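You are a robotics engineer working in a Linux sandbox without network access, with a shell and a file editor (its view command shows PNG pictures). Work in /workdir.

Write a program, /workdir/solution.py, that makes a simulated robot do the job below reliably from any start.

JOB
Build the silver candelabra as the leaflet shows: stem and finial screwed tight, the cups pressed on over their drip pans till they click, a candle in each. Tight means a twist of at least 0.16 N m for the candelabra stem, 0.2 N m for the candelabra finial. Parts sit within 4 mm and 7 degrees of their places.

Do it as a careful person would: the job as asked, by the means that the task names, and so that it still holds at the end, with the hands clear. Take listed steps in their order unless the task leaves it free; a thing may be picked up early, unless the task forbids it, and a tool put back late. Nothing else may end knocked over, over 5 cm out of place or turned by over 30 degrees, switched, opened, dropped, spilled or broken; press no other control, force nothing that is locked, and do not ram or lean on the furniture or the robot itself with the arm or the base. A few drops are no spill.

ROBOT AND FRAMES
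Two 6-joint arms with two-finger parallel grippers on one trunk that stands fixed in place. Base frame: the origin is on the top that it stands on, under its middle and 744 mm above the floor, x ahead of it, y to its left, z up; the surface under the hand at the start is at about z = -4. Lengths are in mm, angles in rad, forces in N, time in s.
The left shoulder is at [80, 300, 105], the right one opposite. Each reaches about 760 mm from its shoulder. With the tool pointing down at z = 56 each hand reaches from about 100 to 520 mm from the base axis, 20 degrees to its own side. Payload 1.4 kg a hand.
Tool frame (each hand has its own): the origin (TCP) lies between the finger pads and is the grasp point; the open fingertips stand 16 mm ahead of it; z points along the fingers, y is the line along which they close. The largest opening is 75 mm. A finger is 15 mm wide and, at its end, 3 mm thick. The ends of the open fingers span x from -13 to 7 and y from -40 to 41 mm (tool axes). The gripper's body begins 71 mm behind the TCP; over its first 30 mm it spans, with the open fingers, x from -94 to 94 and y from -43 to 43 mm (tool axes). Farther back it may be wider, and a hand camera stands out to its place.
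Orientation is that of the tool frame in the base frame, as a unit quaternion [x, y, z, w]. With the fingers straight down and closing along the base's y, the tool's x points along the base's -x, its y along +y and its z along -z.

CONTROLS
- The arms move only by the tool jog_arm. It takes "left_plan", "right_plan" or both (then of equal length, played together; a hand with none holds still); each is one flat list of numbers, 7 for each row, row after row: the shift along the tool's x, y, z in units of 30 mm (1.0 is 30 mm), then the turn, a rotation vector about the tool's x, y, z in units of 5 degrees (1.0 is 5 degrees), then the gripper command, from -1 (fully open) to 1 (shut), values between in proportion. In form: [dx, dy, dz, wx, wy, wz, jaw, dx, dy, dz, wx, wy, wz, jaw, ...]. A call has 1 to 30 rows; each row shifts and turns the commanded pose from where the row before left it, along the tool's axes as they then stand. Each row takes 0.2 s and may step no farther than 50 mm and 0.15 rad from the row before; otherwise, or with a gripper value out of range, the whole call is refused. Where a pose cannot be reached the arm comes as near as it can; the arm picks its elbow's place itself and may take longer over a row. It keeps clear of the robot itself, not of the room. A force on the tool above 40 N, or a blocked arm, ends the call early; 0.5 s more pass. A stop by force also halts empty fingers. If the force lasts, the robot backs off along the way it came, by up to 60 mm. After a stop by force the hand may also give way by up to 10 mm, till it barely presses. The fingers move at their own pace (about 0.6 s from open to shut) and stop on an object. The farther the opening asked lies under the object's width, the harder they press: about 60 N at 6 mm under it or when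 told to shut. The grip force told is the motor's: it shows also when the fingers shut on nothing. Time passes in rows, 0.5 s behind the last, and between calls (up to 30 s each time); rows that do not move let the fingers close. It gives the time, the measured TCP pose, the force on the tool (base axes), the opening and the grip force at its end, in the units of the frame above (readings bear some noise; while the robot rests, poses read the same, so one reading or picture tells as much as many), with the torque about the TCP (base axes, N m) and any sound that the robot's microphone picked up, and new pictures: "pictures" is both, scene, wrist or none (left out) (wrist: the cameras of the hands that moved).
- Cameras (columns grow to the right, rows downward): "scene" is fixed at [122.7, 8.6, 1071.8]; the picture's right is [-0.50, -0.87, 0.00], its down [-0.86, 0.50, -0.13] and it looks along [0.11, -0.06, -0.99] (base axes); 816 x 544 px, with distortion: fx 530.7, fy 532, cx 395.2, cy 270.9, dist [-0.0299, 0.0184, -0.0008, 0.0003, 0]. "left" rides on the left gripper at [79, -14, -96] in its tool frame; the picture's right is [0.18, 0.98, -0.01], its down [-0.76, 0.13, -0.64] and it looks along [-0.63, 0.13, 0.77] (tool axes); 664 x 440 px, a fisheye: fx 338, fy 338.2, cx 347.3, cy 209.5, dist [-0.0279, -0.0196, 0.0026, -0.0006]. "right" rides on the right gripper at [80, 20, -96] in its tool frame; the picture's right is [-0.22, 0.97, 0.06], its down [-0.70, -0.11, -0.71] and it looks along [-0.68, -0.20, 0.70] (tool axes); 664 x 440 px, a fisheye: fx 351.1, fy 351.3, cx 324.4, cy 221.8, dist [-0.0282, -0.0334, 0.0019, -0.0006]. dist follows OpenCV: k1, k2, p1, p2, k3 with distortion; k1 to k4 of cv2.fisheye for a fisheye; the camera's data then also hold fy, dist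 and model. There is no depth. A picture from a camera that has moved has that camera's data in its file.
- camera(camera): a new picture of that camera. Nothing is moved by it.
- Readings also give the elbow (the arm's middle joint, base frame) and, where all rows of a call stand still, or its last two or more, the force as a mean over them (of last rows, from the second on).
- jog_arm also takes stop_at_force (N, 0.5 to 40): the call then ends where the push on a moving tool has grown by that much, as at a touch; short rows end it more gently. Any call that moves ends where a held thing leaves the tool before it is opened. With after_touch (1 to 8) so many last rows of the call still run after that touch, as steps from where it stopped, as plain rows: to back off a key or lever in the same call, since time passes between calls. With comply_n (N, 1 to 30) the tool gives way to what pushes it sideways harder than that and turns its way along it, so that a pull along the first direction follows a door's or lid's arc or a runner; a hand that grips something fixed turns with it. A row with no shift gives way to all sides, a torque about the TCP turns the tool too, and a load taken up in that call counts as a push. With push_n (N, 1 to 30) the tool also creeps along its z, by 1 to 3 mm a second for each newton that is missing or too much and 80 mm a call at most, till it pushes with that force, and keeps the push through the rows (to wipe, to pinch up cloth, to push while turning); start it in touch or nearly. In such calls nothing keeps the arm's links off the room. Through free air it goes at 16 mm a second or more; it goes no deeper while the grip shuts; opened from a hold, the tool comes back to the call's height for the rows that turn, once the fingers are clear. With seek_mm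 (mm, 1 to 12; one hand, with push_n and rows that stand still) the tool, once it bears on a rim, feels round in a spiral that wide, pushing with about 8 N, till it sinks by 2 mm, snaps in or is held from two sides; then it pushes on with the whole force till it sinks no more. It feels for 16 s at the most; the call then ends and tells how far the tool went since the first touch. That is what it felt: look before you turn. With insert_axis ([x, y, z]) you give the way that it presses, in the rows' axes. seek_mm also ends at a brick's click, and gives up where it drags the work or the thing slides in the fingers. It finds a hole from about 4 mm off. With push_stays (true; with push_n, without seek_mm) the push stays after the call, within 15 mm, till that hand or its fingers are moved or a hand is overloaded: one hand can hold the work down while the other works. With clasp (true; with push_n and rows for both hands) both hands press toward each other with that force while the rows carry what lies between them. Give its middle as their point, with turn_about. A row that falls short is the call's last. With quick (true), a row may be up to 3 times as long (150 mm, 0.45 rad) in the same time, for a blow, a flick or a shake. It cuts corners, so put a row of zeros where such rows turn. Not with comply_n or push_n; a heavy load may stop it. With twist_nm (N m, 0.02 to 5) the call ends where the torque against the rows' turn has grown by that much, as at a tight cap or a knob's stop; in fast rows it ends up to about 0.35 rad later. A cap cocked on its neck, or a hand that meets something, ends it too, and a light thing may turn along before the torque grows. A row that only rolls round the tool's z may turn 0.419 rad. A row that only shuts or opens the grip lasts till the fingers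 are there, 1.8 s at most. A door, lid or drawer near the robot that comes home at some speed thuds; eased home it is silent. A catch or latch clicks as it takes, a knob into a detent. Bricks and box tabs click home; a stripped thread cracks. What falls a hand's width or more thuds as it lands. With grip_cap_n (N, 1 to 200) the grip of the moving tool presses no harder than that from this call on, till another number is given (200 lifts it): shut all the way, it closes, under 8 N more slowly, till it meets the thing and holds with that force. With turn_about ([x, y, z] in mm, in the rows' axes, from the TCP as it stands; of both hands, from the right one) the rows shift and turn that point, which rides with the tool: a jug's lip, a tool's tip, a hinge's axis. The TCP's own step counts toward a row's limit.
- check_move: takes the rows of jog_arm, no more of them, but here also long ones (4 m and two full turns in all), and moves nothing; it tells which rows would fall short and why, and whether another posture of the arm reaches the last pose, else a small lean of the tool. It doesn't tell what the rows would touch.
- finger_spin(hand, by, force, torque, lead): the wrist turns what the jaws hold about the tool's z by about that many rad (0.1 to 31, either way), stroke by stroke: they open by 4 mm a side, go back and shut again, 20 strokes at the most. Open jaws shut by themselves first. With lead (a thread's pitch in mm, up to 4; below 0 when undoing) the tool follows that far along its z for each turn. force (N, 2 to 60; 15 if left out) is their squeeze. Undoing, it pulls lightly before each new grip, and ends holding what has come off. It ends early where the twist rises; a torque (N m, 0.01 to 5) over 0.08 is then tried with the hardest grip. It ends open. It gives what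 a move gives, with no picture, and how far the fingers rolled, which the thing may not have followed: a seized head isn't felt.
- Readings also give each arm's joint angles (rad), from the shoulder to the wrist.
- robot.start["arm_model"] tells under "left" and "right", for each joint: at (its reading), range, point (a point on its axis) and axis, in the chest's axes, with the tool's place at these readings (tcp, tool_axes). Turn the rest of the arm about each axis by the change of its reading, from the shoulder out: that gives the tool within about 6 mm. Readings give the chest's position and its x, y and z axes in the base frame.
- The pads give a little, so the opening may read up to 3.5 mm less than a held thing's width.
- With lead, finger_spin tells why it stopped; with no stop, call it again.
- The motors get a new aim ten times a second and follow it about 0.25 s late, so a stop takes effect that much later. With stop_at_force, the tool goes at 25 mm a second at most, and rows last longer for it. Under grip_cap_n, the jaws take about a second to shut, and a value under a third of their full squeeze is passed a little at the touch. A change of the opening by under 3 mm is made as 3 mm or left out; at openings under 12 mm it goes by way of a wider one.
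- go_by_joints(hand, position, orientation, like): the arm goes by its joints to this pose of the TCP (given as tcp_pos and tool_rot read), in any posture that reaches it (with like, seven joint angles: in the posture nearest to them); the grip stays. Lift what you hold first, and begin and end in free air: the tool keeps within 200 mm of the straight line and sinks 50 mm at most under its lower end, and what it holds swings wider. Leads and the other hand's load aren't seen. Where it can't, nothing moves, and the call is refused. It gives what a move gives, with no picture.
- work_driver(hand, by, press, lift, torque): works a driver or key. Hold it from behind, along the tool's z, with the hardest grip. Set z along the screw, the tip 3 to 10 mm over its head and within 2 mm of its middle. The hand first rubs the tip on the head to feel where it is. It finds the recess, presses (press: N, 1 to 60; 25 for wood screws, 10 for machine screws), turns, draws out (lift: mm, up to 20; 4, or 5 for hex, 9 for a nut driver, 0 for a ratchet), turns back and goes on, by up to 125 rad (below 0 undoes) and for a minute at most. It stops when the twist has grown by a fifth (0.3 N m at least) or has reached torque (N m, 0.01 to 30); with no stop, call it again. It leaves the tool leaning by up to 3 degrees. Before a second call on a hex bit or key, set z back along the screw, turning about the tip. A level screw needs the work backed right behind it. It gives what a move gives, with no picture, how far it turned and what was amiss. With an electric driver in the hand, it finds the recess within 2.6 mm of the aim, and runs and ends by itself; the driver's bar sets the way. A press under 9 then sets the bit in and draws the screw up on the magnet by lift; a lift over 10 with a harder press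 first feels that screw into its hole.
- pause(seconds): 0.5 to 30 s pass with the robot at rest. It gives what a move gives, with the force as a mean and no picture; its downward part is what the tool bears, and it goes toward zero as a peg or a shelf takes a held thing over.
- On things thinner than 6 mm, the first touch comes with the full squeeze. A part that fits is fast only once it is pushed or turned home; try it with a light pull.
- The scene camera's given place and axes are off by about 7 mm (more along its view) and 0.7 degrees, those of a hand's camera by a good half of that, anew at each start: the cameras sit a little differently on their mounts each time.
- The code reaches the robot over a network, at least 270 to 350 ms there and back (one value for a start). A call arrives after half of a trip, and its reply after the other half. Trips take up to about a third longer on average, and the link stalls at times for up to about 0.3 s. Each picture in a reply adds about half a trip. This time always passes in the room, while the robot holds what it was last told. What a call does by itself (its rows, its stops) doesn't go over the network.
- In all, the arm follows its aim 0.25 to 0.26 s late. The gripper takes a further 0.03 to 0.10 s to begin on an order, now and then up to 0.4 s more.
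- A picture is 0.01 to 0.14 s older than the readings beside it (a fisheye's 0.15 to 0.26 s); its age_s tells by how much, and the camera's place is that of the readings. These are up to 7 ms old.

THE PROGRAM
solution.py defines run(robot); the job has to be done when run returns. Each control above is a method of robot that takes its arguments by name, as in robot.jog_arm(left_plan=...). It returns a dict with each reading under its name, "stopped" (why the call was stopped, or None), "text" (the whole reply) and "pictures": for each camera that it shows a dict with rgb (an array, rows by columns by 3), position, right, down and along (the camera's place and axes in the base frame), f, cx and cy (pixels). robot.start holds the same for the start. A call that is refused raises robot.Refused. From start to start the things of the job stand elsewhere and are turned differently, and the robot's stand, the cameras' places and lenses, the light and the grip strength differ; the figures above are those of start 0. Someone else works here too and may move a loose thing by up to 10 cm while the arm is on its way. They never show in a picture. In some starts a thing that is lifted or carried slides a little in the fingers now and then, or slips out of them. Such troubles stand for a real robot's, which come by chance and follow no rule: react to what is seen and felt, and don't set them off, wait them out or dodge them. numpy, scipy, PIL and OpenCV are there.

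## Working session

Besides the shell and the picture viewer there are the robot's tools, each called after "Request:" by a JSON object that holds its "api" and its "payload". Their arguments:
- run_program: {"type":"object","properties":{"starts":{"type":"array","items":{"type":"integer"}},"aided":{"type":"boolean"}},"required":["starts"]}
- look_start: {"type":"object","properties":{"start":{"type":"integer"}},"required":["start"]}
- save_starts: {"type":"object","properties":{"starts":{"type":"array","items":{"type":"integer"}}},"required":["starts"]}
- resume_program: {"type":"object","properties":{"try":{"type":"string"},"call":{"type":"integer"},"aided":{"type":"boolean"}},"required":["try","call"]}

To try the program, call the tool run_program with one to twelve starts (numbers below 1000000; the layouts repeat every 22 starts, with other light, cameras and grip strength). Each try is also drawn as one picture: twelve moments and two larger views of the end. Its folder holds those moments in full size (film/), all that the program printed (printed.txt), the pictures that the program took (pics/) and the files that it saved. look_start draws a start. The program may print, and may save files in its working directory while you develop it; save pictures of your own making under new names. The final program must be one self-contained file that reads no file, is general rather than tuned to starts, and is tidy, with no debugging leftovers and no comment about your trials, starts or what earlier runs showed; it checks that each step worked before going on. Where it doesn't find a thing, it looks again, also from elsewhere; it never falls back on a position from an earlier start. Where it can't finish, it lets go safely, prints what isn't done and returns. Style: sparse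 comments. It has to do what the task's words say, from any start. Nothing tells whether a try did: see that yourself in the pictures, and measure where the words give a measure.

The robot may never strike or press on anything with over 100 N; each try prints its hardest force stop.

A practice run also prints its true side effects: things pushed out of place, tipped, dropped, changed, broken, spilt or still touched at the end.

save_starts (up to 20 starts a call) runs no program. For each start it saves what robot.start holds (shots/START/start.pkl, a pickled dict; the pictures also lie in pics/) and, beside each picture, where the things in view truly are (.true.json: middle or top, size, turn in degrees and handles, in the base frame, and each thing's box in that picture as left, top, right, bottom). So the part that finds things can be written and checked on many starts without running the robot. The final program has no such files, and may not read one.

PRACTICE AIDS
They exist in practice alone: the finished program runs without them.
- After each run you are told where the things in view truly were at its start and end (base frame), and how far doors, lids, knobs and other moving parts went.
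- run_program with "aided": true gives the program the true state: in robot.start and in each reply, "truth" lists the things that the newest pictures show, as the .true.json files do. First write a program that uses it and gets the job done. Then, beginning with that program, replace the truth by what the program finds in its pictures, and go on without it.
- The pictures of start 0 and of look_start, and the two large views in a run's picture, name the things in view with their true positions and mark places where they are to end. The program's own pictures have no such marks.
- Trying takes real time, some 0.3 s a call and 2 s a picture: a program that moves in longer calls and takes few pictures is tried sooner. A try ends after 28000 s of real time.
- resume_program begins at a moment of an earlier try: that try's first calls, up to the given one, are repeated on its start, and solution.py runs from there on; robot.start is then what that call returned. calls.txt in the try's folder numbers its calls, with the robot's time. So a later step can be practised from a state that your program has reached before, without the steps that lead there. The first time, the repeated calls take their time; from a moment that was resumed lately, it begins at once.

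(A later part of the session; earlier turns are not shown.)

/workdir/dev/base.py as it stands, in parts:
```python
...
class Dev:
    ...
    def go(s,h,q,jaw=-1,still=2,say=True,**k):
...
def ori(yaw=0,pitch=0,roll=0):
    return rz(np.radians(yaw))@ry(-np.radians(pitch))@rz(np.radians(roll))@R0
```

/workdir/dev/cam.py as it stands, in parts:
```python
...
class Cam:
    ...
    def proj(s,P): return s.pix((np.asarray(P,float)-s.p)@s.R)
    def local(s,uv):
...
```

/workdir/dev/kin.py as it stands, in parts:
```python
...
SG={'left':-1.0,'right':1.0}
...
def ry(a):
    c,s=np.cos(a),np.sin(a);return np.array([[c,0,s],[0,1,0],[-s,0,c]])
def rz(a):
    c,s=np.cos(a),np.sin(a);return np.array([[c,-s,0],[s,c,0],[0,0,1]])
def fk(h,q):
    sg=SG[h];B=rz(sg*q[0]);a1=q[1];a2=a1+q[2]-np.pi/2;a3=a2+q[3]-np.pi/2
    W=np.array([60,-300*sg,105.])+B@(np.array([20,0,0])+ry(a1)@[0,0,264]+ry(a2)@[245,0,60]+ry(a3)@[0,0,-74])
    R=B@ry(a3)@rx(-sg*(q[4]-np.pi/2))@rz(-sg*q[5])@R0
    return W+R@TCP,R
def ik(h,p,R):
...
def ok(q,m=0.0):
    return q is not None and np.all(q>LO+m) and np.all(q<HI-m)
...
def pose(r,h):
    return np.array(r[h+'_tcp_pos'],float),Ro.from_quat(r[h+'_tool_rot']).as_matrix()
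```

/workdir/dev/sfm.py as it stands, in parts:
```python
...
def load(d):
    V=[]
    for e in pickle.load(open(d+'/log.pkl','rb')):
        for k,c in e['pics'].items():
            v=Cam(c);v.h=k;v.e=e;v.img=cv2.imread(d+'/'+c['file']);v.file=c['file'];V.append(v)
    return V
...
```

View /tmp/m.png

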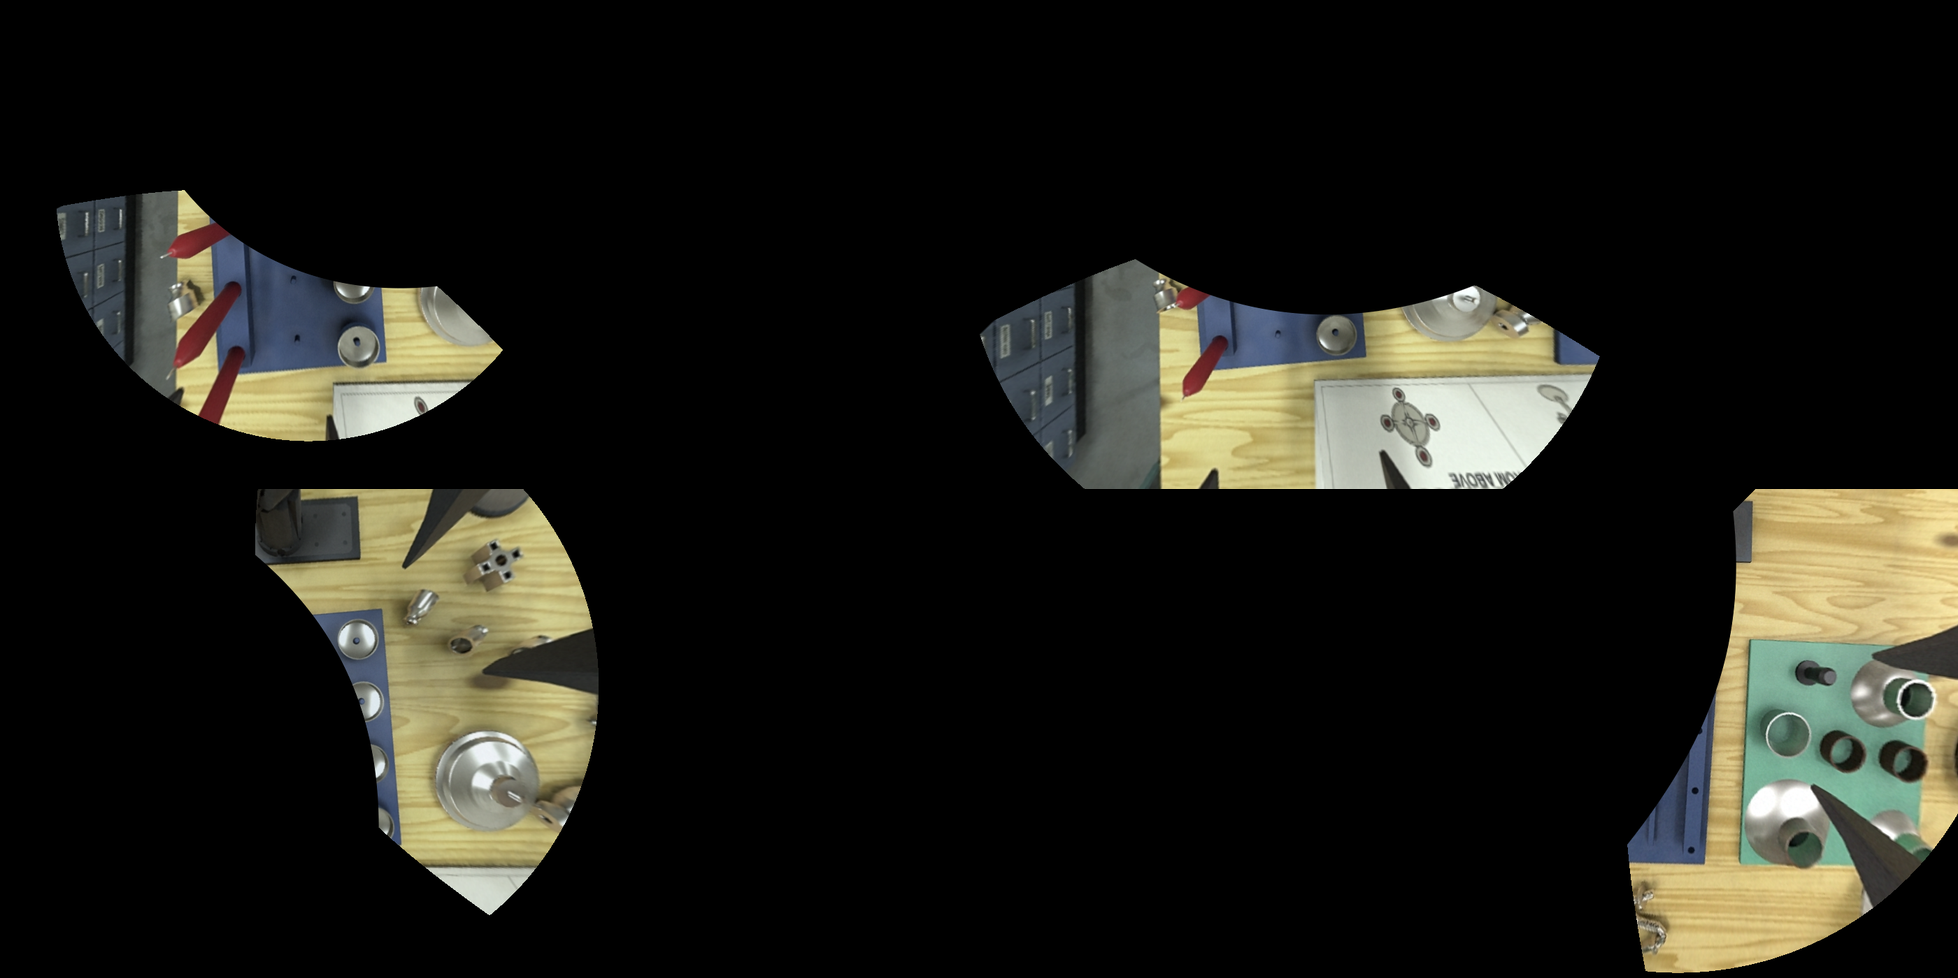

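```bash
cd /workdir; cat > dev/ba.py <<'E'
import sys,pickle;sys.path.insert(0,'/workdir/dev')
from sfm import *
def frames(h,q):
    sg=SG[h];B=rz(sg*q[0]);a1=q[1];a2=a1+q[2]-np.pi/2;a3=a2+q[3]-np.pi/2
    b=np.array([60,-300*sg,105.]);s=b+B@[20,0,0];e=s+B@ry(a1)@[0,0,264];w=e+B@ry(a2)@[245,0,60];W=w+B@ry(a3)@[0,0,-74]
    p,R=fk(h,q);n=B[:,1]
    return [b,s,e,w,W,W],[np.array([0,0,sg]),n,n,n,-sg*(B@ry(a3))[:,0],sg*R[:,2]],p,R
def grav(h,q):
    P,A,p,R=frames(h,q);C=[P[0],(P[1]+P[2])/2,(P[2]+P[3])/2,(P[3]+P[4])/2,P[4]+R@[0,0,10],P[4]+R@[20,0,80]];m=[0,1.47,.98,.47,.4,.7]
    return np.array([sum(np.cross(C[k]-P[i],[0,0,-9.81e-3*m[k]])@A[i] for k in range(i,6)) for i in range(6)])
def resid(V,M,poses,z):
    out=[]
    for i,j,da,db,w in M:
        X=[]
        for (p,R),d in ((poses[i],da),(poses[j],db)):
            d=d@R.T;X.append(p[:2]+d[:,:2]*((z-p[2])/d[:,2])[:,None])
        out.append(X[0]-X[1])
    return out
def jac(p,R,d,z):
    d=d@R.T;t=(z-p[2])/d[:,2];r=d*t[:,None];n=len(d)
    Pm=np.zeros((n,2,3));Pm[:,0,0]=Pm[:,1,1]=1;Pm[:,:,2]=-d[:,:2]/d[:,2:]
    return np.concatenate([Pm,np.cross(r[:,None,:],Pm)],-1)
def solve(V,M,f,sig,z,it=8):
    x=np.zeros(len(sig));n=len(V)
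    for k in range(it):
        P=f(x);G=np.zeros((6*n,len(x)))
        for a in range(len(x)):
            y=x.copy();y[a]+=sig[a]*1e-3
            Q=f(y,a)
            for i,pr in enumerate(Q):
                if pr is None: continue
                D=pr[1]@P[i][1].T
                G[6*i:6*i+6,a]=np.r_[pr[0]-P[i][0],D[2,1],D[0,2],D[1,0]]/(sig[a]*1e-3)
        H=np.zeros((6*n,6*n));g=np.zeros(6*n);rs=resid(V,M,P,z);sc=max(0.7,20/3**k)
        for (i,j,da,db,w),r in zip(M,rs):
            J=np.concatenate([jac(*P[i],da,z),-jac(*P[j],db,z)],-1);W=w/(1+(r**2).sum(1)/sc**2)
            ix=np.r_[6*i:6*i+6,6*j:6*j+6];H[np.ix_(ix,ix)]+=np.einsum('n,nai,naj->ij',W,J,J);g[ix]+=np.einsum('n,nai,na->i',W,J,r)
        A=G.T@H@G+np.diag(1/sig**2);x-=np.linalg.solve(A,G.T@g+x/sig**2)
    r=np.linalg.norm(np.concatenate(resid(V,M,f(x),z)),axis=1)
    print('res med %.3f p90 %.3f'%(np.median(r),np.percentile(r,90)))
    return x,np.sqrt(np.diag(np.linalg.inv(A)))
if __name__=='__main__':
    d=sys.argv[1];z=float(sys.argv[2]);V=load(d)
    M=[(i,j,V[i].local(a),V[j].local(b),1. if 'scene' in (V[i].h,V[j].h) else 2.) for i,j,a,b in pickle.load(open(d+'/M.pkl','rb')) if not V[i].h==V[j].h=='scene']
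    for v in V:
        if v.h!='scene':
            p,R=pose(v.e,v.h);v.q=ik(v.h,p,R);v.mp=R.T@(v.p-p);v.mR=R.T@v.R;v.g=grav(v.h,v.q)
    D=np.radians(1)
    for mode in 'ABC':
        def f(x,a=None):
            o=[]
            for i,v in enumerate(V):
                if a is not None and a>=42 and (a-42)//6!=i: o.append(None);continue
                if v.h=='scene': o.append((v.p+x[36:39],Ro.from_rotvec(x[39:42]*D).as_matrix()@v.R));continue
                y=x[:18] if v.h=='left' else x[18:36]
                p,R=fk(v.h,v.q+D*(y[:6]+y[12:18]*v.g+(x[42+6*i:48+6*i] if mode=='C' else 0)))
                o.append((p+R@(v.mp+y[6:9]),R@Ro.from_rotvec(y[9:12]*D).as_matrix()@v.mR))
            return o
        s=[1.5]*6+[2.5]*3+[.3]*3+([1e-4]*6 if mode=='A' else [1e-4,.2,.2,2,2,5])
        sig=np.array(s+s+[5,5,8,.5,.5,.5]+([.3]*6*len(V) if mode=='C' else []))
        x,sd=solve(V,M,f,sig,z)
        print(mode,'L',x[:18]);print('  R',x[18:36],'S',x[36:42])
    print('sd',sd[18:36])
    e=x[42:].reshape(-1,6)
    for h in SG:
        I=[i for i,v in enumerate(V) if v.h==h and v.e['h']==h];print(h,e[I].std(0),sd[42:].reshape(-1,6)[I].mean(0))
        S=np.array([np.sign(V[i].e['qc']-V[i].q) for i in I]);print(' dir',(S*e[I]).mean(0))
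    pickle.dump((x,f(x)),open(d+'/ba.pkl','wb'))
E
time python3 dev/ba.py runs/004_start0 -4 & python3 dev/ba.py runs/004_start4 -7 > /tmp/b4; wait; cat /tmp/b4
```

```text
res med 2.691 p90 5.877
A L [  1.03  -0.28   1.2   -2.31   1.12   0.73   3.4   -1.13 -12.78  -0.32  -0.56  -0.09   0.     0.     0.     0.    -0.     0.  ]
  R [-1.07 -0.93  2.13 -1.06  0.26  1.73  3.4  -0.64 -6.89 -0.48  0.22  0.34  0.    0.    0.    0.    0.    0.  ] S [ 0.36 -0.14 18.3  -0.51  0.3  -1.21]
res med 2.528 p90 5.791
B L [  1.21  -1.     2.88  -2.57   1.01   0.69   2.92  -1.24 -12.08  -0.4   -0.64  -0.07   0.     0.07  -0.21   0.69  -0.01   2.57]
  R [-0.92 -2.4   2.92 -1.01  0.15  1.89  2.14  0.23 -3.74 -0.27  0.32  0.42  0.    0.1  -0.02  0.63  0.94  3.82] S [ 7.04 -3.05 14.9  -0.35  0.73 -1.34]
res med 0.811 p90 2.213
C L [ 1.28 -0.17  0.49 -1.99  1.1   1.27  1.55 -1.05 -7.01 -0.36 -0.48 -0.03 -0.   -0.02  0.07  0.27  0.5  -3.81]
  R [ 0.11 -0.01  0.97 -0.61  0.51  2.93  1.82 -0.28 -0.63 -0.37 -0.01  0.14 -0.   -0.04  0.03  0.8   0.05  3.39] S [ 7.2  -0.5   2.71 -0.44  0.39 -0.99]
sd [0.11 0.23 0.8  0.17 0.07 0.3  0.31 0.68 0.64 0.07 0.08 0.28 0.   0.03 0.15 0.27 0.29 3.79]
left [0.3  0.25 0.32 0.24 0.22 0.27] [0.09 0.1  0.1  0.1  0.1  0.1 ]
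 dir [-0.22 -0.03 -0.14 -0.07 -0.07 -0.16]
right [0.22 0.24 0.37 0.27 0.38 0.34] [0.09 0.11 0.13 0.12 0.1  0.11]
 dir [-0.17 -0.03 -0.21 -0.16 -0.2  -0.26]
res med 2.860 p90 6.483
A L [ 0.97 -0.41  1.56 -3.37 -0.22 -0.86  2.55  4.84 -9.39 -0.41 -0.14  0.3  -0.    0.   -0.   -0.   -0.   -0.  ]
  R [-2.29 -0.42  1.47 -0.58 -2.34  1.28  2.48  1.09 -5.53  0.08 -0.18  0.17 -0.    0.    0.    0.    0.    0.  ] S [12.77  3.59  1.78 -0.09  0.54 -1.55]
res med 2.709 p90 6.078
B L [ 1.03 -1.76  1.95 -3.65 -0.35 -0.83  2.16  4.46 -8.11 -0.52 -0.2   0.3   0.    0.1   0.13  0.15  0.36 -3.49]
  R [-2.02 -1.82  3.81 -0.67 -2.53  1.51  1.    1.36 -3.35  0.23  0.04  0.13  0.    0.09 -0.33  0.72  0.66  0.57] S [14.36  4.2  -3.52 -0.12  0.73 -1.52]
res med 0.837 p90 2.588
C L [ 1.32 -0.02  0.55 -3.06 -0.16 -0.71  0.9   4.6  -3.87 -0.32 -0.07 -0.12  0.   -0.03  0.09  0.02  0.44 -3.1 ]
  R [-0.89  0.4   1.24 -0.95 -1.95  2.49 -0.02  1.09 -0.92  0.15 -0.22  0.07  0.   -0.07 -0.03  0.85 -0.43  2.05] S [ 11.3   -1.01 -16.83   0.05   0.11  -1.19]
sd [0.11 0.24 0.8  0.17 0.07 0.3  0.31 0.69 0.64 0.07 0.08 0.28 0.   0.03 0.15 0.27 0.29 3.8 ]
left [0.26 0.3  0.33 0.23 0.28 0.29] [0.09 0.1  0.1  0.11 0.1  0.1 ]
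 dir [-0.17 -0.02 -0.15 -0.07 -0.07 -0.19]
right [0.23 0.25 0.39 0.27 0.45 0.28] [0.09 0.11 0.13 0.12 0.1  0.11]
 dir [-0.14 -0.01 -0.23 -0.15 -0.26 -0.19]
real	0m8.314s
user	0m8.198s
sys	0m0.088s
```

```bash
cd /workdir; cat > dev/ba2.py <<'E'
from ba import *
d=sys.argv[1];z=float(sys.argv[2]);V=load(d)
M=[(i,j,V[i].local(a),V[j].local(b),10.) for i,j,a,b in pickle.load(open(d+'/M.pkl','rb')) if not V[i].h==V[j].h=='scene']
D=np.radians(1)
def f(x,a=None):
    return [None if a is not None and a//6!=i else (v.p+x[6*i:6*i+3],Ro.from_rotvec(x[6*i+3:6*i+6]*D).as_matrix()@v.R) for i,v in enumerate(V)]
x,sd=solve(V,M,f,np.array([10,10,10,3,3,3.]*len(V)),z,it=14)
P=f(x);pickle.dump((P,sd.reshape(-1,6)),open(d+'/free.pkl','wb'))
rs=resid(V,M,P,z)
print('scene',np.median(np.concatenate([np.linalg.norm(r,axis=1) for m,r in zip(M,rs) if 'scene' in (V[m[0]].h,V[m[1]].h)])))
for i,v in enumerate(V[:32]):
    if v.h=='scene': print(i,x[6*i:6*i+6]);continue
    p,R=pose(v.e,v.h);q=ik(v.h,p,R);mp=R.T@(v.p-p);mR=R.T@v.R
    Rt=P[i][1]@mR.T;pt=P[i][0]-Rt@mp;qt=ik(v.h,pt,Rt)
    print(i,v.h[0],pt-p,x[6*i+3:6*i+6],(qt-q)/D,'' if v.e['qc'] is None else ''.join('+' if a>0 else '-' for a in v.e['qc']-q),'%.2f'%np.median(np.concatenate([np.linalg.norm(r,axis=1) for m,r in zip(M,rs) if i in m[:2]])))
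E
python3 dev/ba2.py runs/004_start0 -4
```

```text
res med 0.012 p90 0.036
scene 0.014390829520821878
0 [  177.41    -4.16 -1065.49    -1.39     0.84     0.34]
1 r [ -18.19  275.23 -224.05] [ 0.09  0.36 -1.3 ] [ 36.59  29.69   2.46 -32.45  -0.66  37.89]  0.01
2 l [ -14.79 -271.36 -212.56] [ 1.08 -1.73  1.02] [ 36.87  28.64   1.67 -31.46   1.76  37.88]  0.01
3 r [  30.88  261.34 -208.83] [ 1.19  0.77 -0.53] [ 37.74  39.62  -4.05 -31.2   12.04  36.63] --+-++ 0.01
4 r [  62.58  297.64 -266.97] [ 1.32 -0.35 -0.79] [ 50.5   39.5   10.98 -46.     3.77  51.41] ---+++ 0.01
5 r [ -46.44  240.88 -246.63] [ 1.89  1.01 -1.6 ] [ 33.93  20.03  26.94 -44.17   8.77  34.62] ++---- 0.01
6 r [ -33.38  250.07 -270.42] [ 0.7   0.45 -1.71] [ 33.69  22.33  27.45 -49.15   8.54  34.4 ] ++-+-- 0.01
7 r [  -8.7   296.53 -250.84] [ 0.48  0.66 -1.37] [ 40.38  30.54   9.49 -39.67   3.96  41.57] --+-+- 0.01
8 r [  24.66  347.61 -235.84] [ 1.04  0.76 -1.6 ] [ 47.32  42.53 -11.36 -28.62   5.24  48.71] --+-+- 0.01
9 r [ -31.74  199.   -236.26] [-0.31  0.51 -1.63] [ 24.34  26.77  11.24 -40.8    7.89  24.99] ++-+-+ 0.01
10 r [ -87.41  407.77 -225.71] [ 2.65  0.45 -1.3 ] [ 55.55  21.13  18.99 -47.94  18.04  54.64] -+-+-- 0.02
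11 r [ -80.02  283.5  -227.15] [-0.    0.63 -1.95] [ 37.78  39.76 -10.34 -33.72   4.    39.82] +-+++- 0.02
12 r [  22.74  267.57 -243.89] [-1.42 -0.24 -1.91] [ 25.99  62.47 -26.73 -37.8    1.65  28.03] +-+++- 0.01
13 r [ -83.32  299.21 -289.86] [-0.24 -0.8  -1.83] [ 38.75  58.73 -31.75 -14.5   -3.79  42.34] -+--++ 0.02Traceback (most recent call last):
  File "/workdir/dev/ba2.py", line 15, in <module>
    print(i,v.h[0],pt-p,x[6*i+3:6*i+6],(qt-q)/D,'' if v.e['qc'] is None else ''.join('+' if a>0 else '-' for a in v.e['qc']-q),'%.2f'%np.median(np.concatenate([np.linalg.norm(r,axis=1) for m,r in zip(M,rs) if i in m[:2]])))
                                        ~~^~
TypeError: unsupported operand type(s) for -: 'NoneType' and 'float'
```

```bash
cd /workdir; python3 - <<'E'
s=open('dev/ba.py').read()
s=s.replace("W=w/(1+(r**2).sum(1)/sc**2)","W=w/(1+(r**2).sum(1)/sc**2)\n            J[:,:,2]-=r*.5/(P[i][0][2]-z);J[:,:,8]-=r*.5/(P[j][0][2]-z)")
open('dev/ba.py','w').write(s)
E
python3 dev/ba2.py runs/004_start0 -4
```

```text
res med 0.810 p90 2.226
scene 0.8415470976737522
0 [ 5.07 -2.95  7.38 -0.34  0.32 -0.37]
1 r [-0.35  2.46 -0.86] [-0.03  0.16 -2.32] [ 0.1   0.02  0.2  -0.08 -0.01  2.41]  0.59
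2 l [ 1.28 -2.12  6.31] [ 1.34 -2.02  0.49] [ 0.86 -1.61  0.53 -0.91  1.39  1.34]  1.02
3 r [-2.89  2.8  -2.59] [ 0.86  0.66 -1.73] [ 0.17 -0.1   0.59  0.15 -0.11  2.09] --+-++ 0.78
4 r [ 1.58  5.14 -2.18] [ 0.54 -0.35 -2.09] [ 0.61 -0.26  0.76 -0.53 -0.25  2.76] ---+++ 0.62
5 r [-2.05  0.91 -2.27] [ 0.73  0.44 -2.6 ] [-0.1  -0.35  0.98 -0.26  0.08  2.61] ++---- 0.65
6 r [-1.64  0.05 -2.18] [ 0.4   0.4  -2.69] [-0.16 -0.45  1.18 -0.52  0.23  2.56] ++-+-- 0.69
7 r [-1.43  3.61 -1.38] [ 0.33  0.51 -2.39] [ 0.24 -0.    0.37  0.05 -0.03  2.65] --+-+- 0.70
8 r [-2.52  4.5  -1.71] [ 0.66  0.64 -2.77] [ 0.27  0.09  0.28  0.32 -0.15  3.1 ] --+-+- 0.77
9 r [-1.13 -2.64 -2.15] [-0.34  0.87 -2.43] [-0.27  0.03  0.4   0.09  0.58  2.12] ++-+-+ 0.78
10 r [-3.01  0.05 -2.  ] [ 0.59  1.34 -2.83] [-0.08  0.29 -0.11  0.43  0.32  2.88] -+-+-- 0.71
11 r [ 0.9  -4.13 -1.24] [-0.76  0.71 -2.94] [-0.45  0.84 -0.77  0.51  0.6   2.49] +-+++- 0.74
12 r [ 3.76 -4.55 -1.35] [-1.21  0.02 -2.66] [-0.85  0.87 -0.28 -0.03  0.93  1.82] +-+++- 0.76
13 r [-0.04 -1.41  0.4 ] [-0.22 -0.5  -2.17] [-0.08  0.58 -0.66  0.44  0.41  2.21] -+--++ 0.79
14 r [1.28 2.22 0.57] [-0.18 -1.22 -1.83] [ 0.26  0.7  -1.15  0.62 -0.1   2.51] -++-++ 0.85
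15 r [-1.84  1.08 -3.43] [ 0.6   0.83 -1.98] [ 0.09 -0.02  0.71 -0.22  0.31  2.15] --+--+ 0.80
16 r [-1.61 -0.84 -2.26] [ 0.36  0.04 -1.68] [-0.13 -0.37  0.86 -0.24  0.04  1.64] ++--++ 4.78
17 r [-0.72  1.99 -2.93] [ 0.32 -0.2  -1.76] [ 0.42 -0.07  0.74 -0.39  0.44  2.23] ----++ 1.14
18 r [-0.42  1.31 -1.74] [ 0.05 -0.21 -2.7 ] [ 0.32 -0.18  0.58 -0.22  0.73  2.96] +++--- 0.88
19 r [-1.21  4.55 -2.75] [ 0.61 -0.23 -1.74] [ 0.58 -0.16  0.76 -0.26 -0.01  2.47] -+--++ 0.78
20 r [ 2.14  4.48 -1.51] [ 0.17 -0.79 -1.68] [ 0.69 -0.22  0.73 -0.68  0.27  2.43] -+-+-+ 0.58
21 r [ 2.11  2.59 -1.84] [ 0.57 -0.89 -2.05] [ 0.12  0.05  0.3  -0.48 -0.22  2.35] +-++++ 0.74
22 r [-0.07  4.68 -2.12] [ 0.5  -0.9  -2.47] [ 0.54 -0.23  0.81 -0.34  0.27  3.25] -+---- 0.68
23 r [ 3.21 -0.39 -2.24] [-1.36  0.75 -2.06] [ 0.09  0.29 -0.21 -0.13  0.95  2.49] +-+--+ 0.81
24 r [ 3.62  2.53 -2.18] [-1.08  0.92 -1.8 ] [ 0.48  0.26 -0.25 -0.62  0.72  2.9 ] -+-+-+ 0.74
25 r [ 2.92  1.7  -0.94] [-0.87  1.96 -2.  ] [ 0.32  0.13 -0.24 -0.22  0.59  3.32] +++--- 0.71
26 r [ 3.66  3.07 -0.5 ] [ 0.34  1.71 -1.67] [ 0.6  -0.1   0.23 -0.73 -0.    3.25] ++-+-- 0.72
27 r [ 4.91  3.38 -1.01] [ 0.94  1.09 -1.71] [ 0.7  -0.15  0.65 -1.06 -0.42  3.11] +--+++ 0.70
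28 r [ 3.77  1.45 -0.85] [-0.25  1.01 -2.08] [ 0.47  0.1  -0.01 -0.63  0.08  2.99] +-+-++ 0.66
29 [ 6.87 -1.17  8.4  -0.43  0.42 -0.4 ]
30 r [ 0.93  6.91 -3.6 ] [ 1.47 -0.37 -2.61] [ 0.39 -0.39  1.21 -0.45 -0.69  3.26] -+--+- 0.71
31 l [-0.07 -1.12  6.76] [ 1.49 -1.96  0.85] [ 0.92 -1.75 -0.08 -0.44  1.29  1.63] --++-- 0.96
```

```bash
cd /workdir
cat > dev/e3.py <<'E'
def run(robot):
    D=Dev(robot)
    def look(h,P,views):
        sg=SG[h];P=np.array(P,float);psi=np.degrees(np.arctan2(P[1]+300*sg,P[0]-60))
        for yaw,pitch,d,ang in views:
            R=ori(psi+yaw,pitch);a=np.radians(ang)
            p=P-R@(np.array([80,17*sg,-96])+d*np.array([-np.sin(a),-.12*sg,np.cos(a)]))
            q=ik(h,p,R)
            if not ok(q,0.02): print('bad',P,yaw,pitch);continue
            up=ik(h,D.cmd[h][0]+[0,0,40],D.cmd[h][1])
            if ok(up) and D.cmd[h][0][2]<110: D.go(h,up,say=False,still=0)
            up=ik(h,p+[0,0,40],R)
            if ok(up) and p[2]<110: D.go(h,up,say=False,still=0)
            D.go(h,q,pictures='wrist',say=False);D.log[-1]['at']=P
    A=[(0,25,110,22),(0,-20,165,28),(-80,-30,170,30),(-80,15,125,22),(80,15,125,22),(80,-30,170,30)]
    B=[(0,20,160,24),(-70,-20,200,30),(70,10,180,26)]
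    look('left',[441,84,11],A);look('left',[308,127,9],A);look('left',[220,199,11],A[1:3]);look('left',[156,282,9],[(-90,-20,175,30),(90,-20,175,30)])
    D.go('left',ik('left',np.array([300,450,170.]),ori(30,15)),say=False)
    look('right',[307,-355,80],[(0,10,170,26),(70,10,170,26)])
    look('right',[302,-203,17],[(0,-20,175,28),(30,0,160,24)])
    look('right',[420,-33,19],B)
    look('right',[620,-50,120],[(-20,20,230,24),(-30,30,230,24)])
    look('right',[240,-70,9],[(0,25,110,22),(0,-20,165,28),(60,-30,170,30)])
    look('right',[129,-17,7],[(0,15,135,22),(0,-20,170,28)])
    h='right';q=ik(h,np.array([250,-60,110.]),ori(50,-15))
    s=np.array([1,-1,1,-1,1,1])
    D.go(h,q-0.06*s,say=False);D.go(h,q,pictures='wrist');print(len(D.log))
    for d in [-0.3]*12+[0.3]*12+[-3,-1,-1,3,1,1]:
        q=q+np.radians(d)*s;D.go(h,q,still=2,pictures='wrist',say=False)
E
cat dev/kin.py dev/base.py dev/e3.py > solution.py
```

```text
(no output)
```

Request:
{"api": "run_program", "payload": {"starts": [0], "aided": true}}

```text
start 0: the program ran to its end; ended at 172 s after 88 calls; force stops 0; side effects: none; picture: runs/005_start0/film.png
truly, at the start (base frame, mm): candelabra foot middle [420.0, -33.0, 19.0], turned -105.0 degrees; candelabra hub middle [129.0, -17.0, 7.0], turned -159.0 degrees; candelabra arm middle [308.0, 127.0, 9.0], turned 5.0 degrees; drip pan middle [222.0, -205.0, 17.0], turned 53.0 degrees; red candle middle [224.0, -328.0, 51.0], turned 178.0 degrees; candelabra arm middle [220.0, 199.0, 11.0], turned -106.0 degrees; drip pan middle [302.0, -203.0, 17.0], turned 6.0 degrees; red candle middle [307.0, -355.0, 51.0], turned -177.0 degrees; candelabra arm middle [297.0, 265.0, 15.0], turned -109.0 degrees; drip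 pan middle [382.0, -200.0, 17.0], turned -7.0 degrees; red candle middle [387.0, -352.0, 51.0], turned 108.0 degrees; candelabra arm middle [617.0, 263.0, 5.0], turned -153.0 degrees; drip pan middle [462.0, -197.0, 17.0], turned 87.0 degrees; red candle middle [467.0, -349.0, 51.0], turned -44.0 degrees; candelabra stem middle [441.0, 84.0, 11.0], turned -153.0 degrees; candelabra finial middle [156.0, 282.0, 9.0], turned 59.0 degrees
truly, at the end (base frame, mm): candelabra foot middle [420.0, -33.0, 19.0], turned -105.0 degrees; candelabra hub middle [129.0, -17.0, 7.0], turned -159.0 degrees; candelabra arm middle [308.0, 127.0, 9.0], turned 5.0 degrees; drip pan middle [222.0, -205.0, 17.0], turned 53.0 degrees; red candle middle [224.0, -328.0, 51.0], turned 178.0 degrees; candelabra arm middle [220.0, 199.0, 11.0], turned -106.0 degrees; drip pan middle [302.0, -203.0, 17.0], turned 6.0 degrees; red candle middle [307.0, -355.0, 51.0], turned -177.0 degrees; candelabra arm middle [297.0, 265.0, 15.0], turned -109.0 degrees; drip pan middle [382.0, -200.0, 17.0], turned -7.0 degrees; red candle middle [387.0, -352.0, 51.0], turned 108.0 degrees; candelabra arm middle [617.0, 263.0, 5.0], turned -153.0 degrees; drip pan middle [462.0, -197.0, 17.0], turned 87.0 degrees; red candle middle [467.0, -349.0, 51.0], turned -44.0 degrees; candelabra stem middle [441.0, 84.0, 11.0], turned -153.0 degrees; candelabra finial middle [156.0, 282.0, 9.0], turned 59.0 degrees
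bad [441.  84.  11.] 0 -20
bad [441.  84.  11.] -80 -30
bad [441.  84.  11.] 80 -30
bad [308. 127.   9.] 0 -20
bad [420. -33.  19.] -70 -20
bad [620. -50. 120.] -20 20
bad [620. -50. 120.] -30 30
r [262.9 -68.   56.6] err [ 12.9  -8.  -53.4] qerr [  5.26   3.85   8.55  -8.98  10.4  -17.68] [2.7, 3.1, -0.7] None 123.5 1.3
58
```

```bash
cd /workdir; cat > /tmp/a.py <<'E'
import sys;sys.path.insert(0,'dev')
from sfm import *
L=pickle.load(open('runs/005_start0/log.pkl','rb'))
std=set(L[1].keys())
for i,e in enumerate(L[1:60]):
    x={k:v for k,v in e.items() if k not in std and 'mean' not in k and k!='at' and 'allow' not in k}
    err=np.degrees(np.abs(ik(e['h'],*pose(e,e['h']))-e['qc']).max())
    if x or err>2.5: print(i+1,round(err,1),x,e['stopped'])
V=[v for v in load('runs/005_start0') if 'at' in v.e]
def crop(v,P,half=60,n=330):
    d=P-v.p;D=np.linalg.norm(d);z=d/D;x=np.cross(z,[0,0,1.]);x/=np.linalg.norm(x);y=np.cross(z,x)
    g=np.linspace(-half,half,n);uv=v.proj(P+g[None,:,None]*x+g[:,None,None]*y).astype(np.float32)
    return cv2.remap(v.img,uv[...,0],uv[...,1],cv2.INTER_CUBIC)
T=[]
for v in V:
    c=crop(v,v.e['at'],80 if v.e['at'][0]==420 else 62);cv2.putText(c,v.file[2:7],(3,14),0,.5,(0,0,255),1);T.append(c)
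while len(T)%6: T.append(T[0]*0)
cv2.imwrite('/tmp/m.png',np.vstack([np.hstack(T[i:i+6]) for i in range(0,len(T),6)]))
E
python3 /tmp/a.py
```

```text
31 4.8 {'left hand out of reach, approached as far as the arm can': "row 5 (row 5: the arm would meet the robot's body; short by 16.0 mm and 0.035 rad)"} None
32 10.4 {'left hand out of reach, approached as far as the arm can': "row 1 (row 1: the arm would meet the robot's body; short by 16.0 mm and 0.0 rad)"} None
33 5.3 {'left hand out of reach, approached as far as the arm can': 'row 2 (row 2: joint 4 at its end (1 is at the shoulder); short by 21.0 mm and 0.0 rad)'} None
34 94.3 {'left hand out of reach, approached as far as the arm can': "row 1 (row 1: the arm would meet the robot's body; short by 5.0 mm and 0.087 rad)"} None
35 94.3 {'left hand out of reach, approached as far as the arm can': "row 1 (row 1: the arm would meet the robot's body; short by 20.0 mm and 0.0 rad)"} None
36 89.6 {'left hand out of reach, approached as far as the arm can': 'row 1 (row 1: joint 4 at its end (1 is at the shoulder); short by 21.0 mm and 0.105 rad)'} None
43 2.6 {} None
45 2.9 {} None
51 20.4 {'right hand out of reach, approached as far as the arm can': 'row 6 (row 6: the arm would meet the other arm; short by 1.0 mm and 0.07 rad)'} None
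52 32.8 {'right hand out of reach, approached as far as the arm can': 'row 1 (row 1: the arm would meet the other arm; short by 10.0 mm and 0.105 rad)'} None
53 33.0 {} None
54 30.5 {'right hand out of reach, approached as far as the arm can': 'row 2 (row 2: the arm would meet the other arm; short by 5.0 mm and 0.0 rad)'} None
55 18.5 {'right hand out of reach, approached as far as the arm can': 'row 1 (row 1: the arm would meet the other arm; short by 3.0 mm and 0.087 rad)'} None
56 15.8 {'right hand out of reach, approached as far as the arm can': 'row 2 (row 2: joint 4 at its end (1 is at the shoulder); short by 21.0 mm and 0.07 rad)'} None
57 17.7 {} None
58 17.3 {} None
59 17.0 {} None
```

View /tmp/m.png

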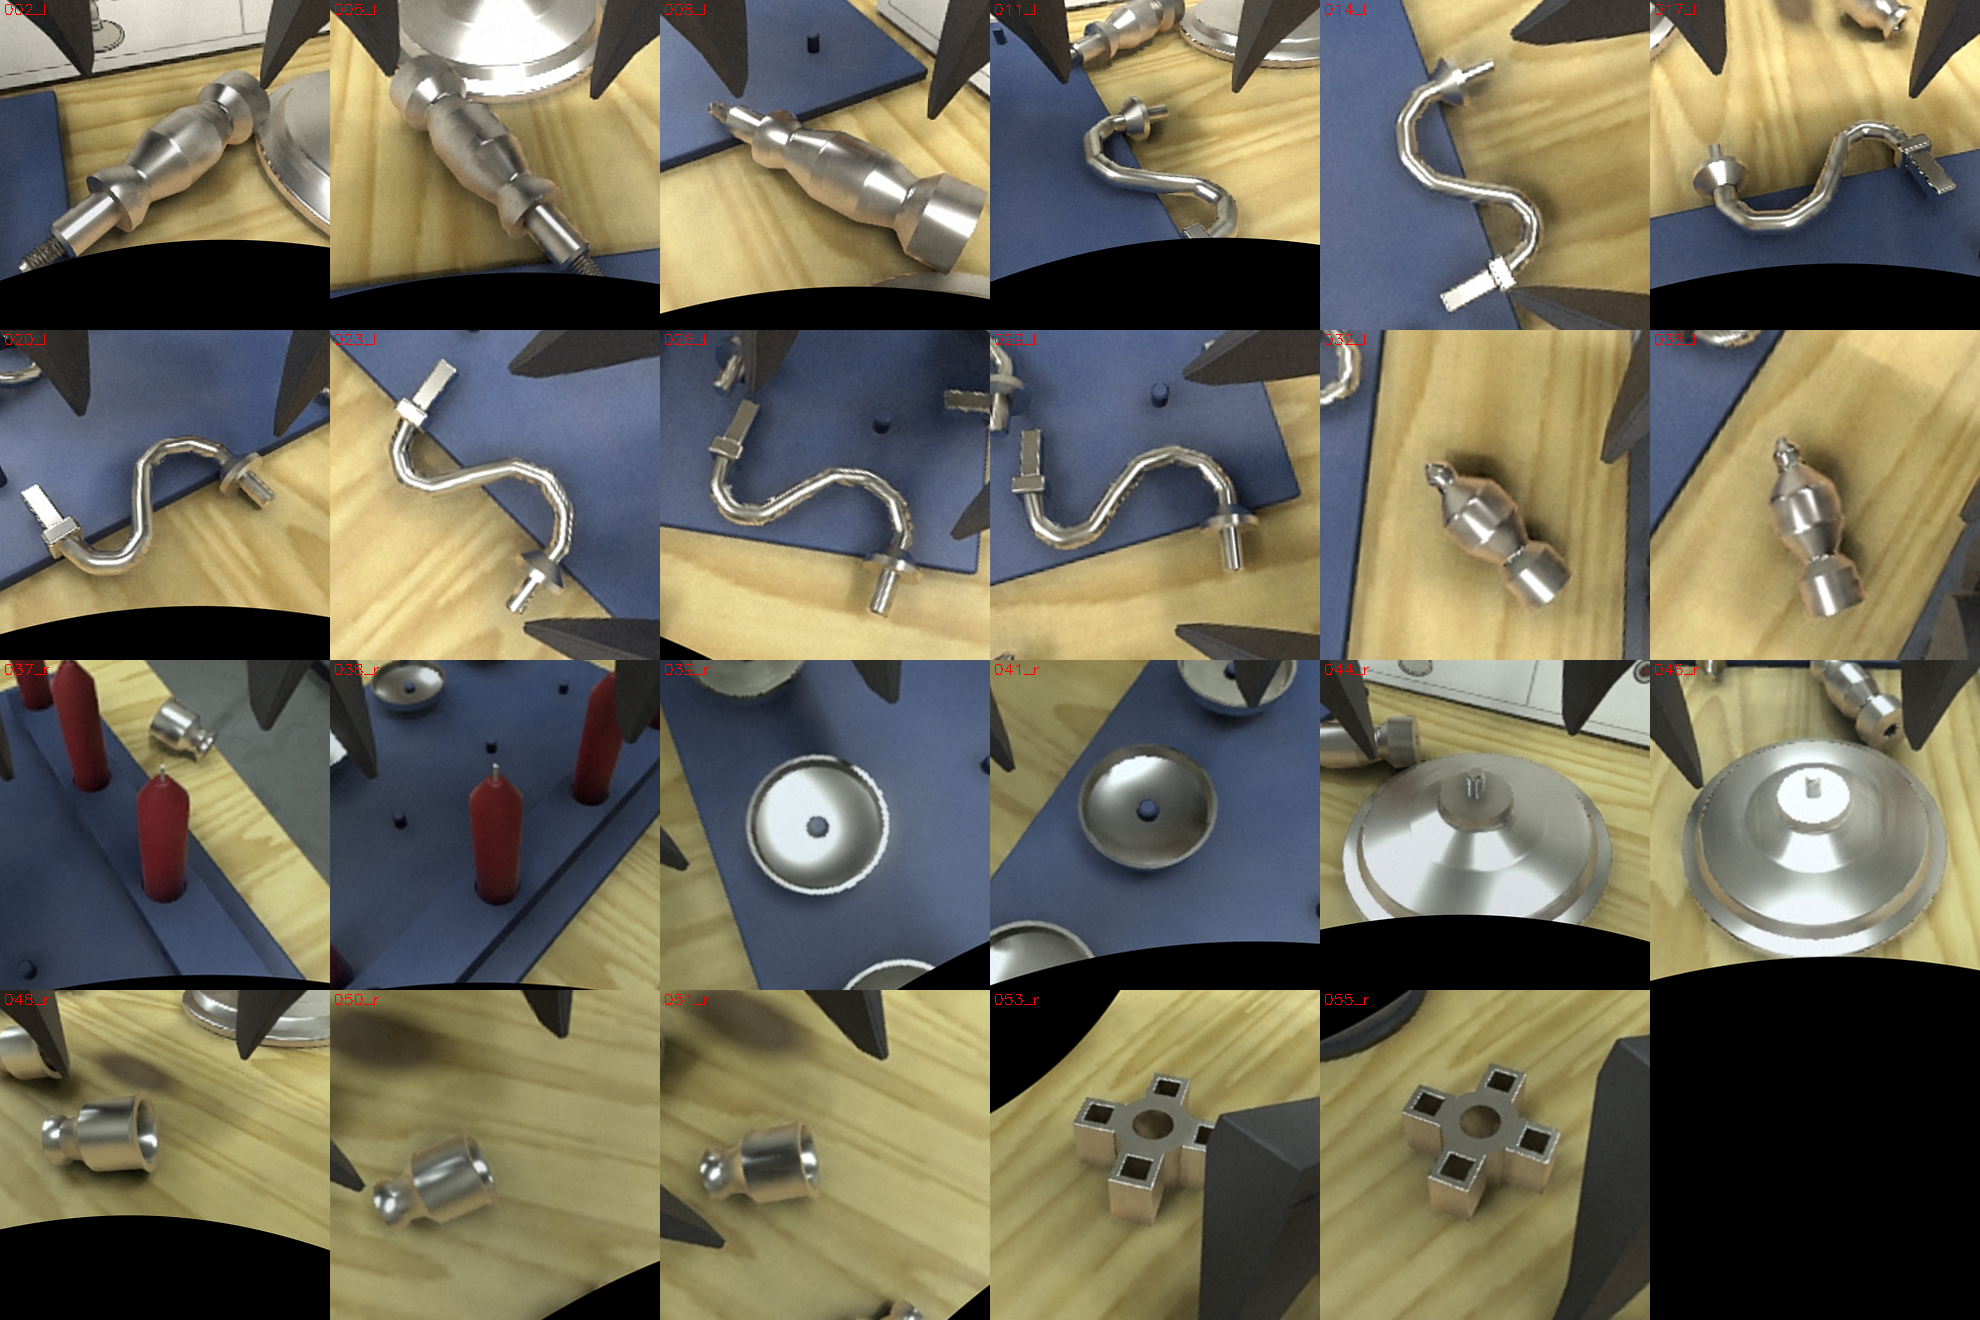

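```bash
cd /workdir
cat > /tmp/a.py <<'E'
import sys;sys.path.insert(0,'dev')
from sfm import *
from scipy.optimize import least_squares
V=load('runs/005_start0');V=[v for v in V if int(v.file[2:5])>=57]
D=np.radians(1);v0=V[0];h='right'
g0=cv2.GaussianBlur(v0.img[...,0],(0,0),1)
def hp(im):
    g=np.log(im.astype(np.float32).sum(-1)+20);return np.clip(128+600*(cv2.GaussianBlur(g,(0,0),1.)-cv2.GaussianBlur(g,(0,0),6)),0,255).astype(np.uint8)
m=((v0.img[...,2].astype(int)-v0.img[...,0])>35).astype(np.uint8);m=cv2.erode(m,np.ones((31,31)))
a=hp(v0.img);pts=cv2.goodFeaturesToTrack(a,400,0.02,10,mask=m,blockSize=15)
p,R=pose(v0.e,h);q0=ik(h,p,R);mp=R.T@(v0.p-p);mR=R.T@v0.R
X=v0.hit(pts[:,0],-4);k=v0.ray(pts[:,0])[:,2]<-.35;X=X[k];pts=pts[k];print(len(X))
for v in V:
    init=v.proj(X).astype(np.float32)[:,None]
    b,st,er=cv2.calcOpticalFlowPyrLK(a,hp(v.img),pts,init,winSize=(21,21),maxLevel=1,flags=cv2.OPTFLOW_USE_INITIAL_FLOW)
    q=ik(h,*pose(v.e,h));st=st[:,0]>0
    def f(d):
        p,R=fk(h,q+d*D);return (v.pix((X[st]-p-R@mp)@(R@mR))-b[st,0]).ravel()
    s=least_squares(f,np.zeros(6),loss='cauchy',f_scale=.2)
    print(((q-q0)/D),s.x,(fk(h,q+s.x*D)[0]-fk(h,q)[0]).round(1),'%.2f'%np.median(np.abs(s.fun)))
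E
python3 /tmp/a.py
```

```text
390Traceback (most recent call last):
  File "/tmp/a.py", line 15, in <module>
    b,st,er=cv2.calcOpticalFlowPyrLK(a,hp(v.img),pts,init,winSize=(21,21),maxLevel=1,flags=cv2.OPTFLOW_USE_INITIAL_FLOW)
            ~~~~~~~~~~~~~~~~~~~~~~~~^^^^^^^^^^^^^^^^^^^^^^^^^^^^^^^^^^^^^^^^^^^^^^^^^^^^^^^^^^^^^^^^^^^^^^^^^^^^^^^^^^^^
cv2.error: OpenCV(4.12.0) :-1: error: (-5:Bad argument) in function 'calcOpticalFlowPyrLK'
> Overload resolution failed:
>  - Layout of the output array nextPts is incompatible with cv::Mat
>  - Expected Ptr<cv::UMat> for argument 'nextPts'
```

```bash
cd /workdir; sed -i 's/init=v.proj(X).astype(np.float32)\[:,None\]/init=np.ascontiguousarray(v.proj(X).astype(np.float32)[:,None])/' /tmp/a.py; python3 /tmp/a.py
```

```text
390Traceback (most recent call last):
  File "/tmp/a.py", line 15, in <module>
    b,st,er=cv2.calcOpticalFlowPyrLK(a,hp(v.img),pts,init,winSize=(21,21),maxLevel=1,flags=cv2.OPTFLOW_USE_INITIAL_FLOW)
            ~~~~~~~~~~~~~~~~~~~~~~~~^^^^^^^^^^^^^^^^^^^^^^^^^^^^^^^^^^^^^^^^^^^^^^^^^^^^^^^^^^^^^^^^^^^^^^^^^^^^^^^^^^^^
cv2.error: OpenCV(4.12.0) :-1: error: (-5:Bad argument) in function 'calcOpticalFlowPyrLK'
> Overload resolution failed:
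>  - Layout of the output array nextPts is incompatible with cv::Mat
>  - Expected Ptr<cv::UMat> for argument 'nextPts'
```

```bash
cd /workdir; sed -i 's/init=np.ascontiguousarray(v.proj(X).astype(np.float32)\[:,None\])/init=v.proj(X).astype(np.float32).reshape(-1,1,2).copy()/' /tmp/a.py; python3 /tmp/a.py
```

```text
390
[0. 0. 0. 0. 0. 0.] [ 0. -0.  0. -0.  0.  0.] [-0.  0. -0.] 0.00
[-0.12  0.1  -0.03 -0.03  0.11  0.07] [ 0.11 -0.25  0.24 -0.6   0.21  0.18] [ 0.7  1.2 -0.4] 0.32
[-0.24  0.08  0.01 -0.07  0.13  0.11] [ 0.25 -0.23  0.18 -0.56  0.21  0.16] [ 0.2  1.8 -0.3] 0.31
[-0.29 -0.02  0.11 -0.12  0.04  0.04] [ 0.3  -0.17  0.15 -0.57  0.31  0.22] [ 0.2  2.  -0.4] 0.29
[-0.41  0.04 -0.52  0.35  0.1   0.02] [ 0.29 -0.17  0.09 -0.51  0.22  0.24] [ 0.1  2.1 -0.2] 0.34
[-0.75  0.17 -1.68  1.19  0.09 -0.02] [ 0.24 -0.3   0.23 -0.62  0.17  0.2 ] [ 0.1  1.9 -0.1] 0.40
[-0.94  0.23 -1.77  1.41  0.04 -0.03] [ 0.28 -0.22  0.15 -0.59  0.25  0.27] [ 0.2  2.1 -0.2] 0.43
[-1.32  0.64 -2.39  1.85 -0.23 -0.02] [ 0.3  -0.28  0.2  -0.63  0.26  0.28] [ 0.2  2.1 -0.1] 0.42
[-1.47  1.43 -3.45  2.74 -0.42 -0.05] [ 0.35 -0.13 -0.02 -0.52  0.26  0.24] [ 0.2  2.7 -0.2] 0.54
[-1.7   1.5  -3.64  2.97 -0.64 -0.31] [ 0.3  -0.3   0.22 -0.66  0.31  0.27] [ 0.3  2.1 -0.1] 0.54
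[-1.97  2.46 -4.65  3.76 -0.8  -0.52] [ 0.38 -0.29  0.17 -0.64  0.38  0.32] [0.2 2.4 0. ] 0.62
[-2.14  2.58 -5.03  4.   -0.98 -0.83] [ 0.34 -0.08 -0.09 -0.53  0.33  0.38] [ 0.5  2.8 -0.3] 0.66
[-2.51  3.24 -5.66  4.64 -1.35 -1.02] [ 0.38 -0.45  0.34 -0.88  0.48  0.47] [ 0.5  2.5 -0. ] 0.73
[-2.46  3.14 -5.57  4.54 -1.33 -0.97] [ 0.3  -0.17  0.03 -0.56  0.3   0.36] [ 0.5  2.4 -0.2] 0.66
[-2.28  3.06 -5.51  4.51 -1.24 -0.87] [ 0.08 -0.11  0.01 -0.56  0.19  0.21] [ 1.2  1.7 -0.6] 0.66
[-2.18  3.04 -5.49  4.51 -1.24 -0.94] [ 0.03 -0.23  0.16 -0.67  0.24  0.35] [ 1.3  1.4 -0.5] 0.68
[-2.19  3.01 -5.04  3.93 -1.33 -0.91] [ 0.02 -0.07  0.04 -0.46  0.3   0.28] [ 1.3  0.9 -0.5] 0.65
[-1.96  3.1  -5.06  4.03 -1.29 -0.88] [ 0.01 -0.13  0.11 -0.59  0.3   0.28] [ 1.5  1.1 -0.7] 0.63
[-1.57  3.02 -4.25  3.41 -1.14 -0.88] [ 0.   -0.01 -0.02 -0.43  0.25  0.24] [ 1.4  1.  -0.7] 0.53
[-1.49  2.66 -3.3   2.73 -1.13 -0.81] [-0.01  0.1  -0.14 -0.35  0.32  0.25] [ 1.7  1.  -0.8] 0.50
[-1.36  2.15 -2.73  2.16 -1.02 -0.53] [-0.06 -0.04  0.01 -0.5   0.22  0.08] [ 1.8  1.  -0.7] 0.51
[-0.95  1.92 -2.31  1.82 -0.55 -0.48] [ 0.03 -0.05  0.06 -0.46  0.28  0.2 ] [ 1.2  1.  -0.7] 0.43
[-0.66  1.33 -1.66  1.27 -0.47 -0.14] [-0.04  0.01 -0.04 -0.37  0.22  0.11] [ 1.5  0.8 -0.6] 0.45
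[-0.56  0.69 -0.9   0.69 -0.47 -0.02] [-0.01 -0.03 -0.01 -0.43  0.23  0.16] [ 1.4  1.1 -0.5] 0.39
[-0.08  0.36 -0.28  0.33  0.11  0.07] [-0.03 -0.22  0.27 -0.66  0.22  0.18] [ 1.3  0.8 -0.7] 0.31
[-2.03  2.28 -4.42  3.56 -0.88 -0.44] [ 0.3  -0.28  0.12 -0.93  0.47  0.39] [ 1.4  3.  -0.5] 0.58
[-2.55  3.11 -5.53  4.5  -1.47 -0.76] [ 0.29 -0.13  0.08 -0.61  0.35  0.42] [ 0.5  2.2 -0.6] 0.66
[-2.69  3.2  -5.46  4.45 -1.7  -0.94] [ 0.39 -0.12 -0.07 -0.49  0.42  0.43] [ 0.4  2.7 -0. ] 0.68
[-0.92  1.17 -1.1   0.84 -0.6  -0.6 ] [ 0.02 -0.14  0.15 -0.26  0.15  0.16] [ 0.4  0.2 -0.1] 0.42
[ 0.08 -0.47  0.94 -0.8   0.35  0.11] [-0.06 -0.13  0.11 -0.42  0.11  0.07] [ 1.1  0.6 -0.4] 0.29
[ 0.65 -1.8   2.74 -2.36  0.77  0.29] [-0.03 -0.22  0.24 -0.5   0.27  0.19] [ 1.1  0.3 -0.3] 0.30
```

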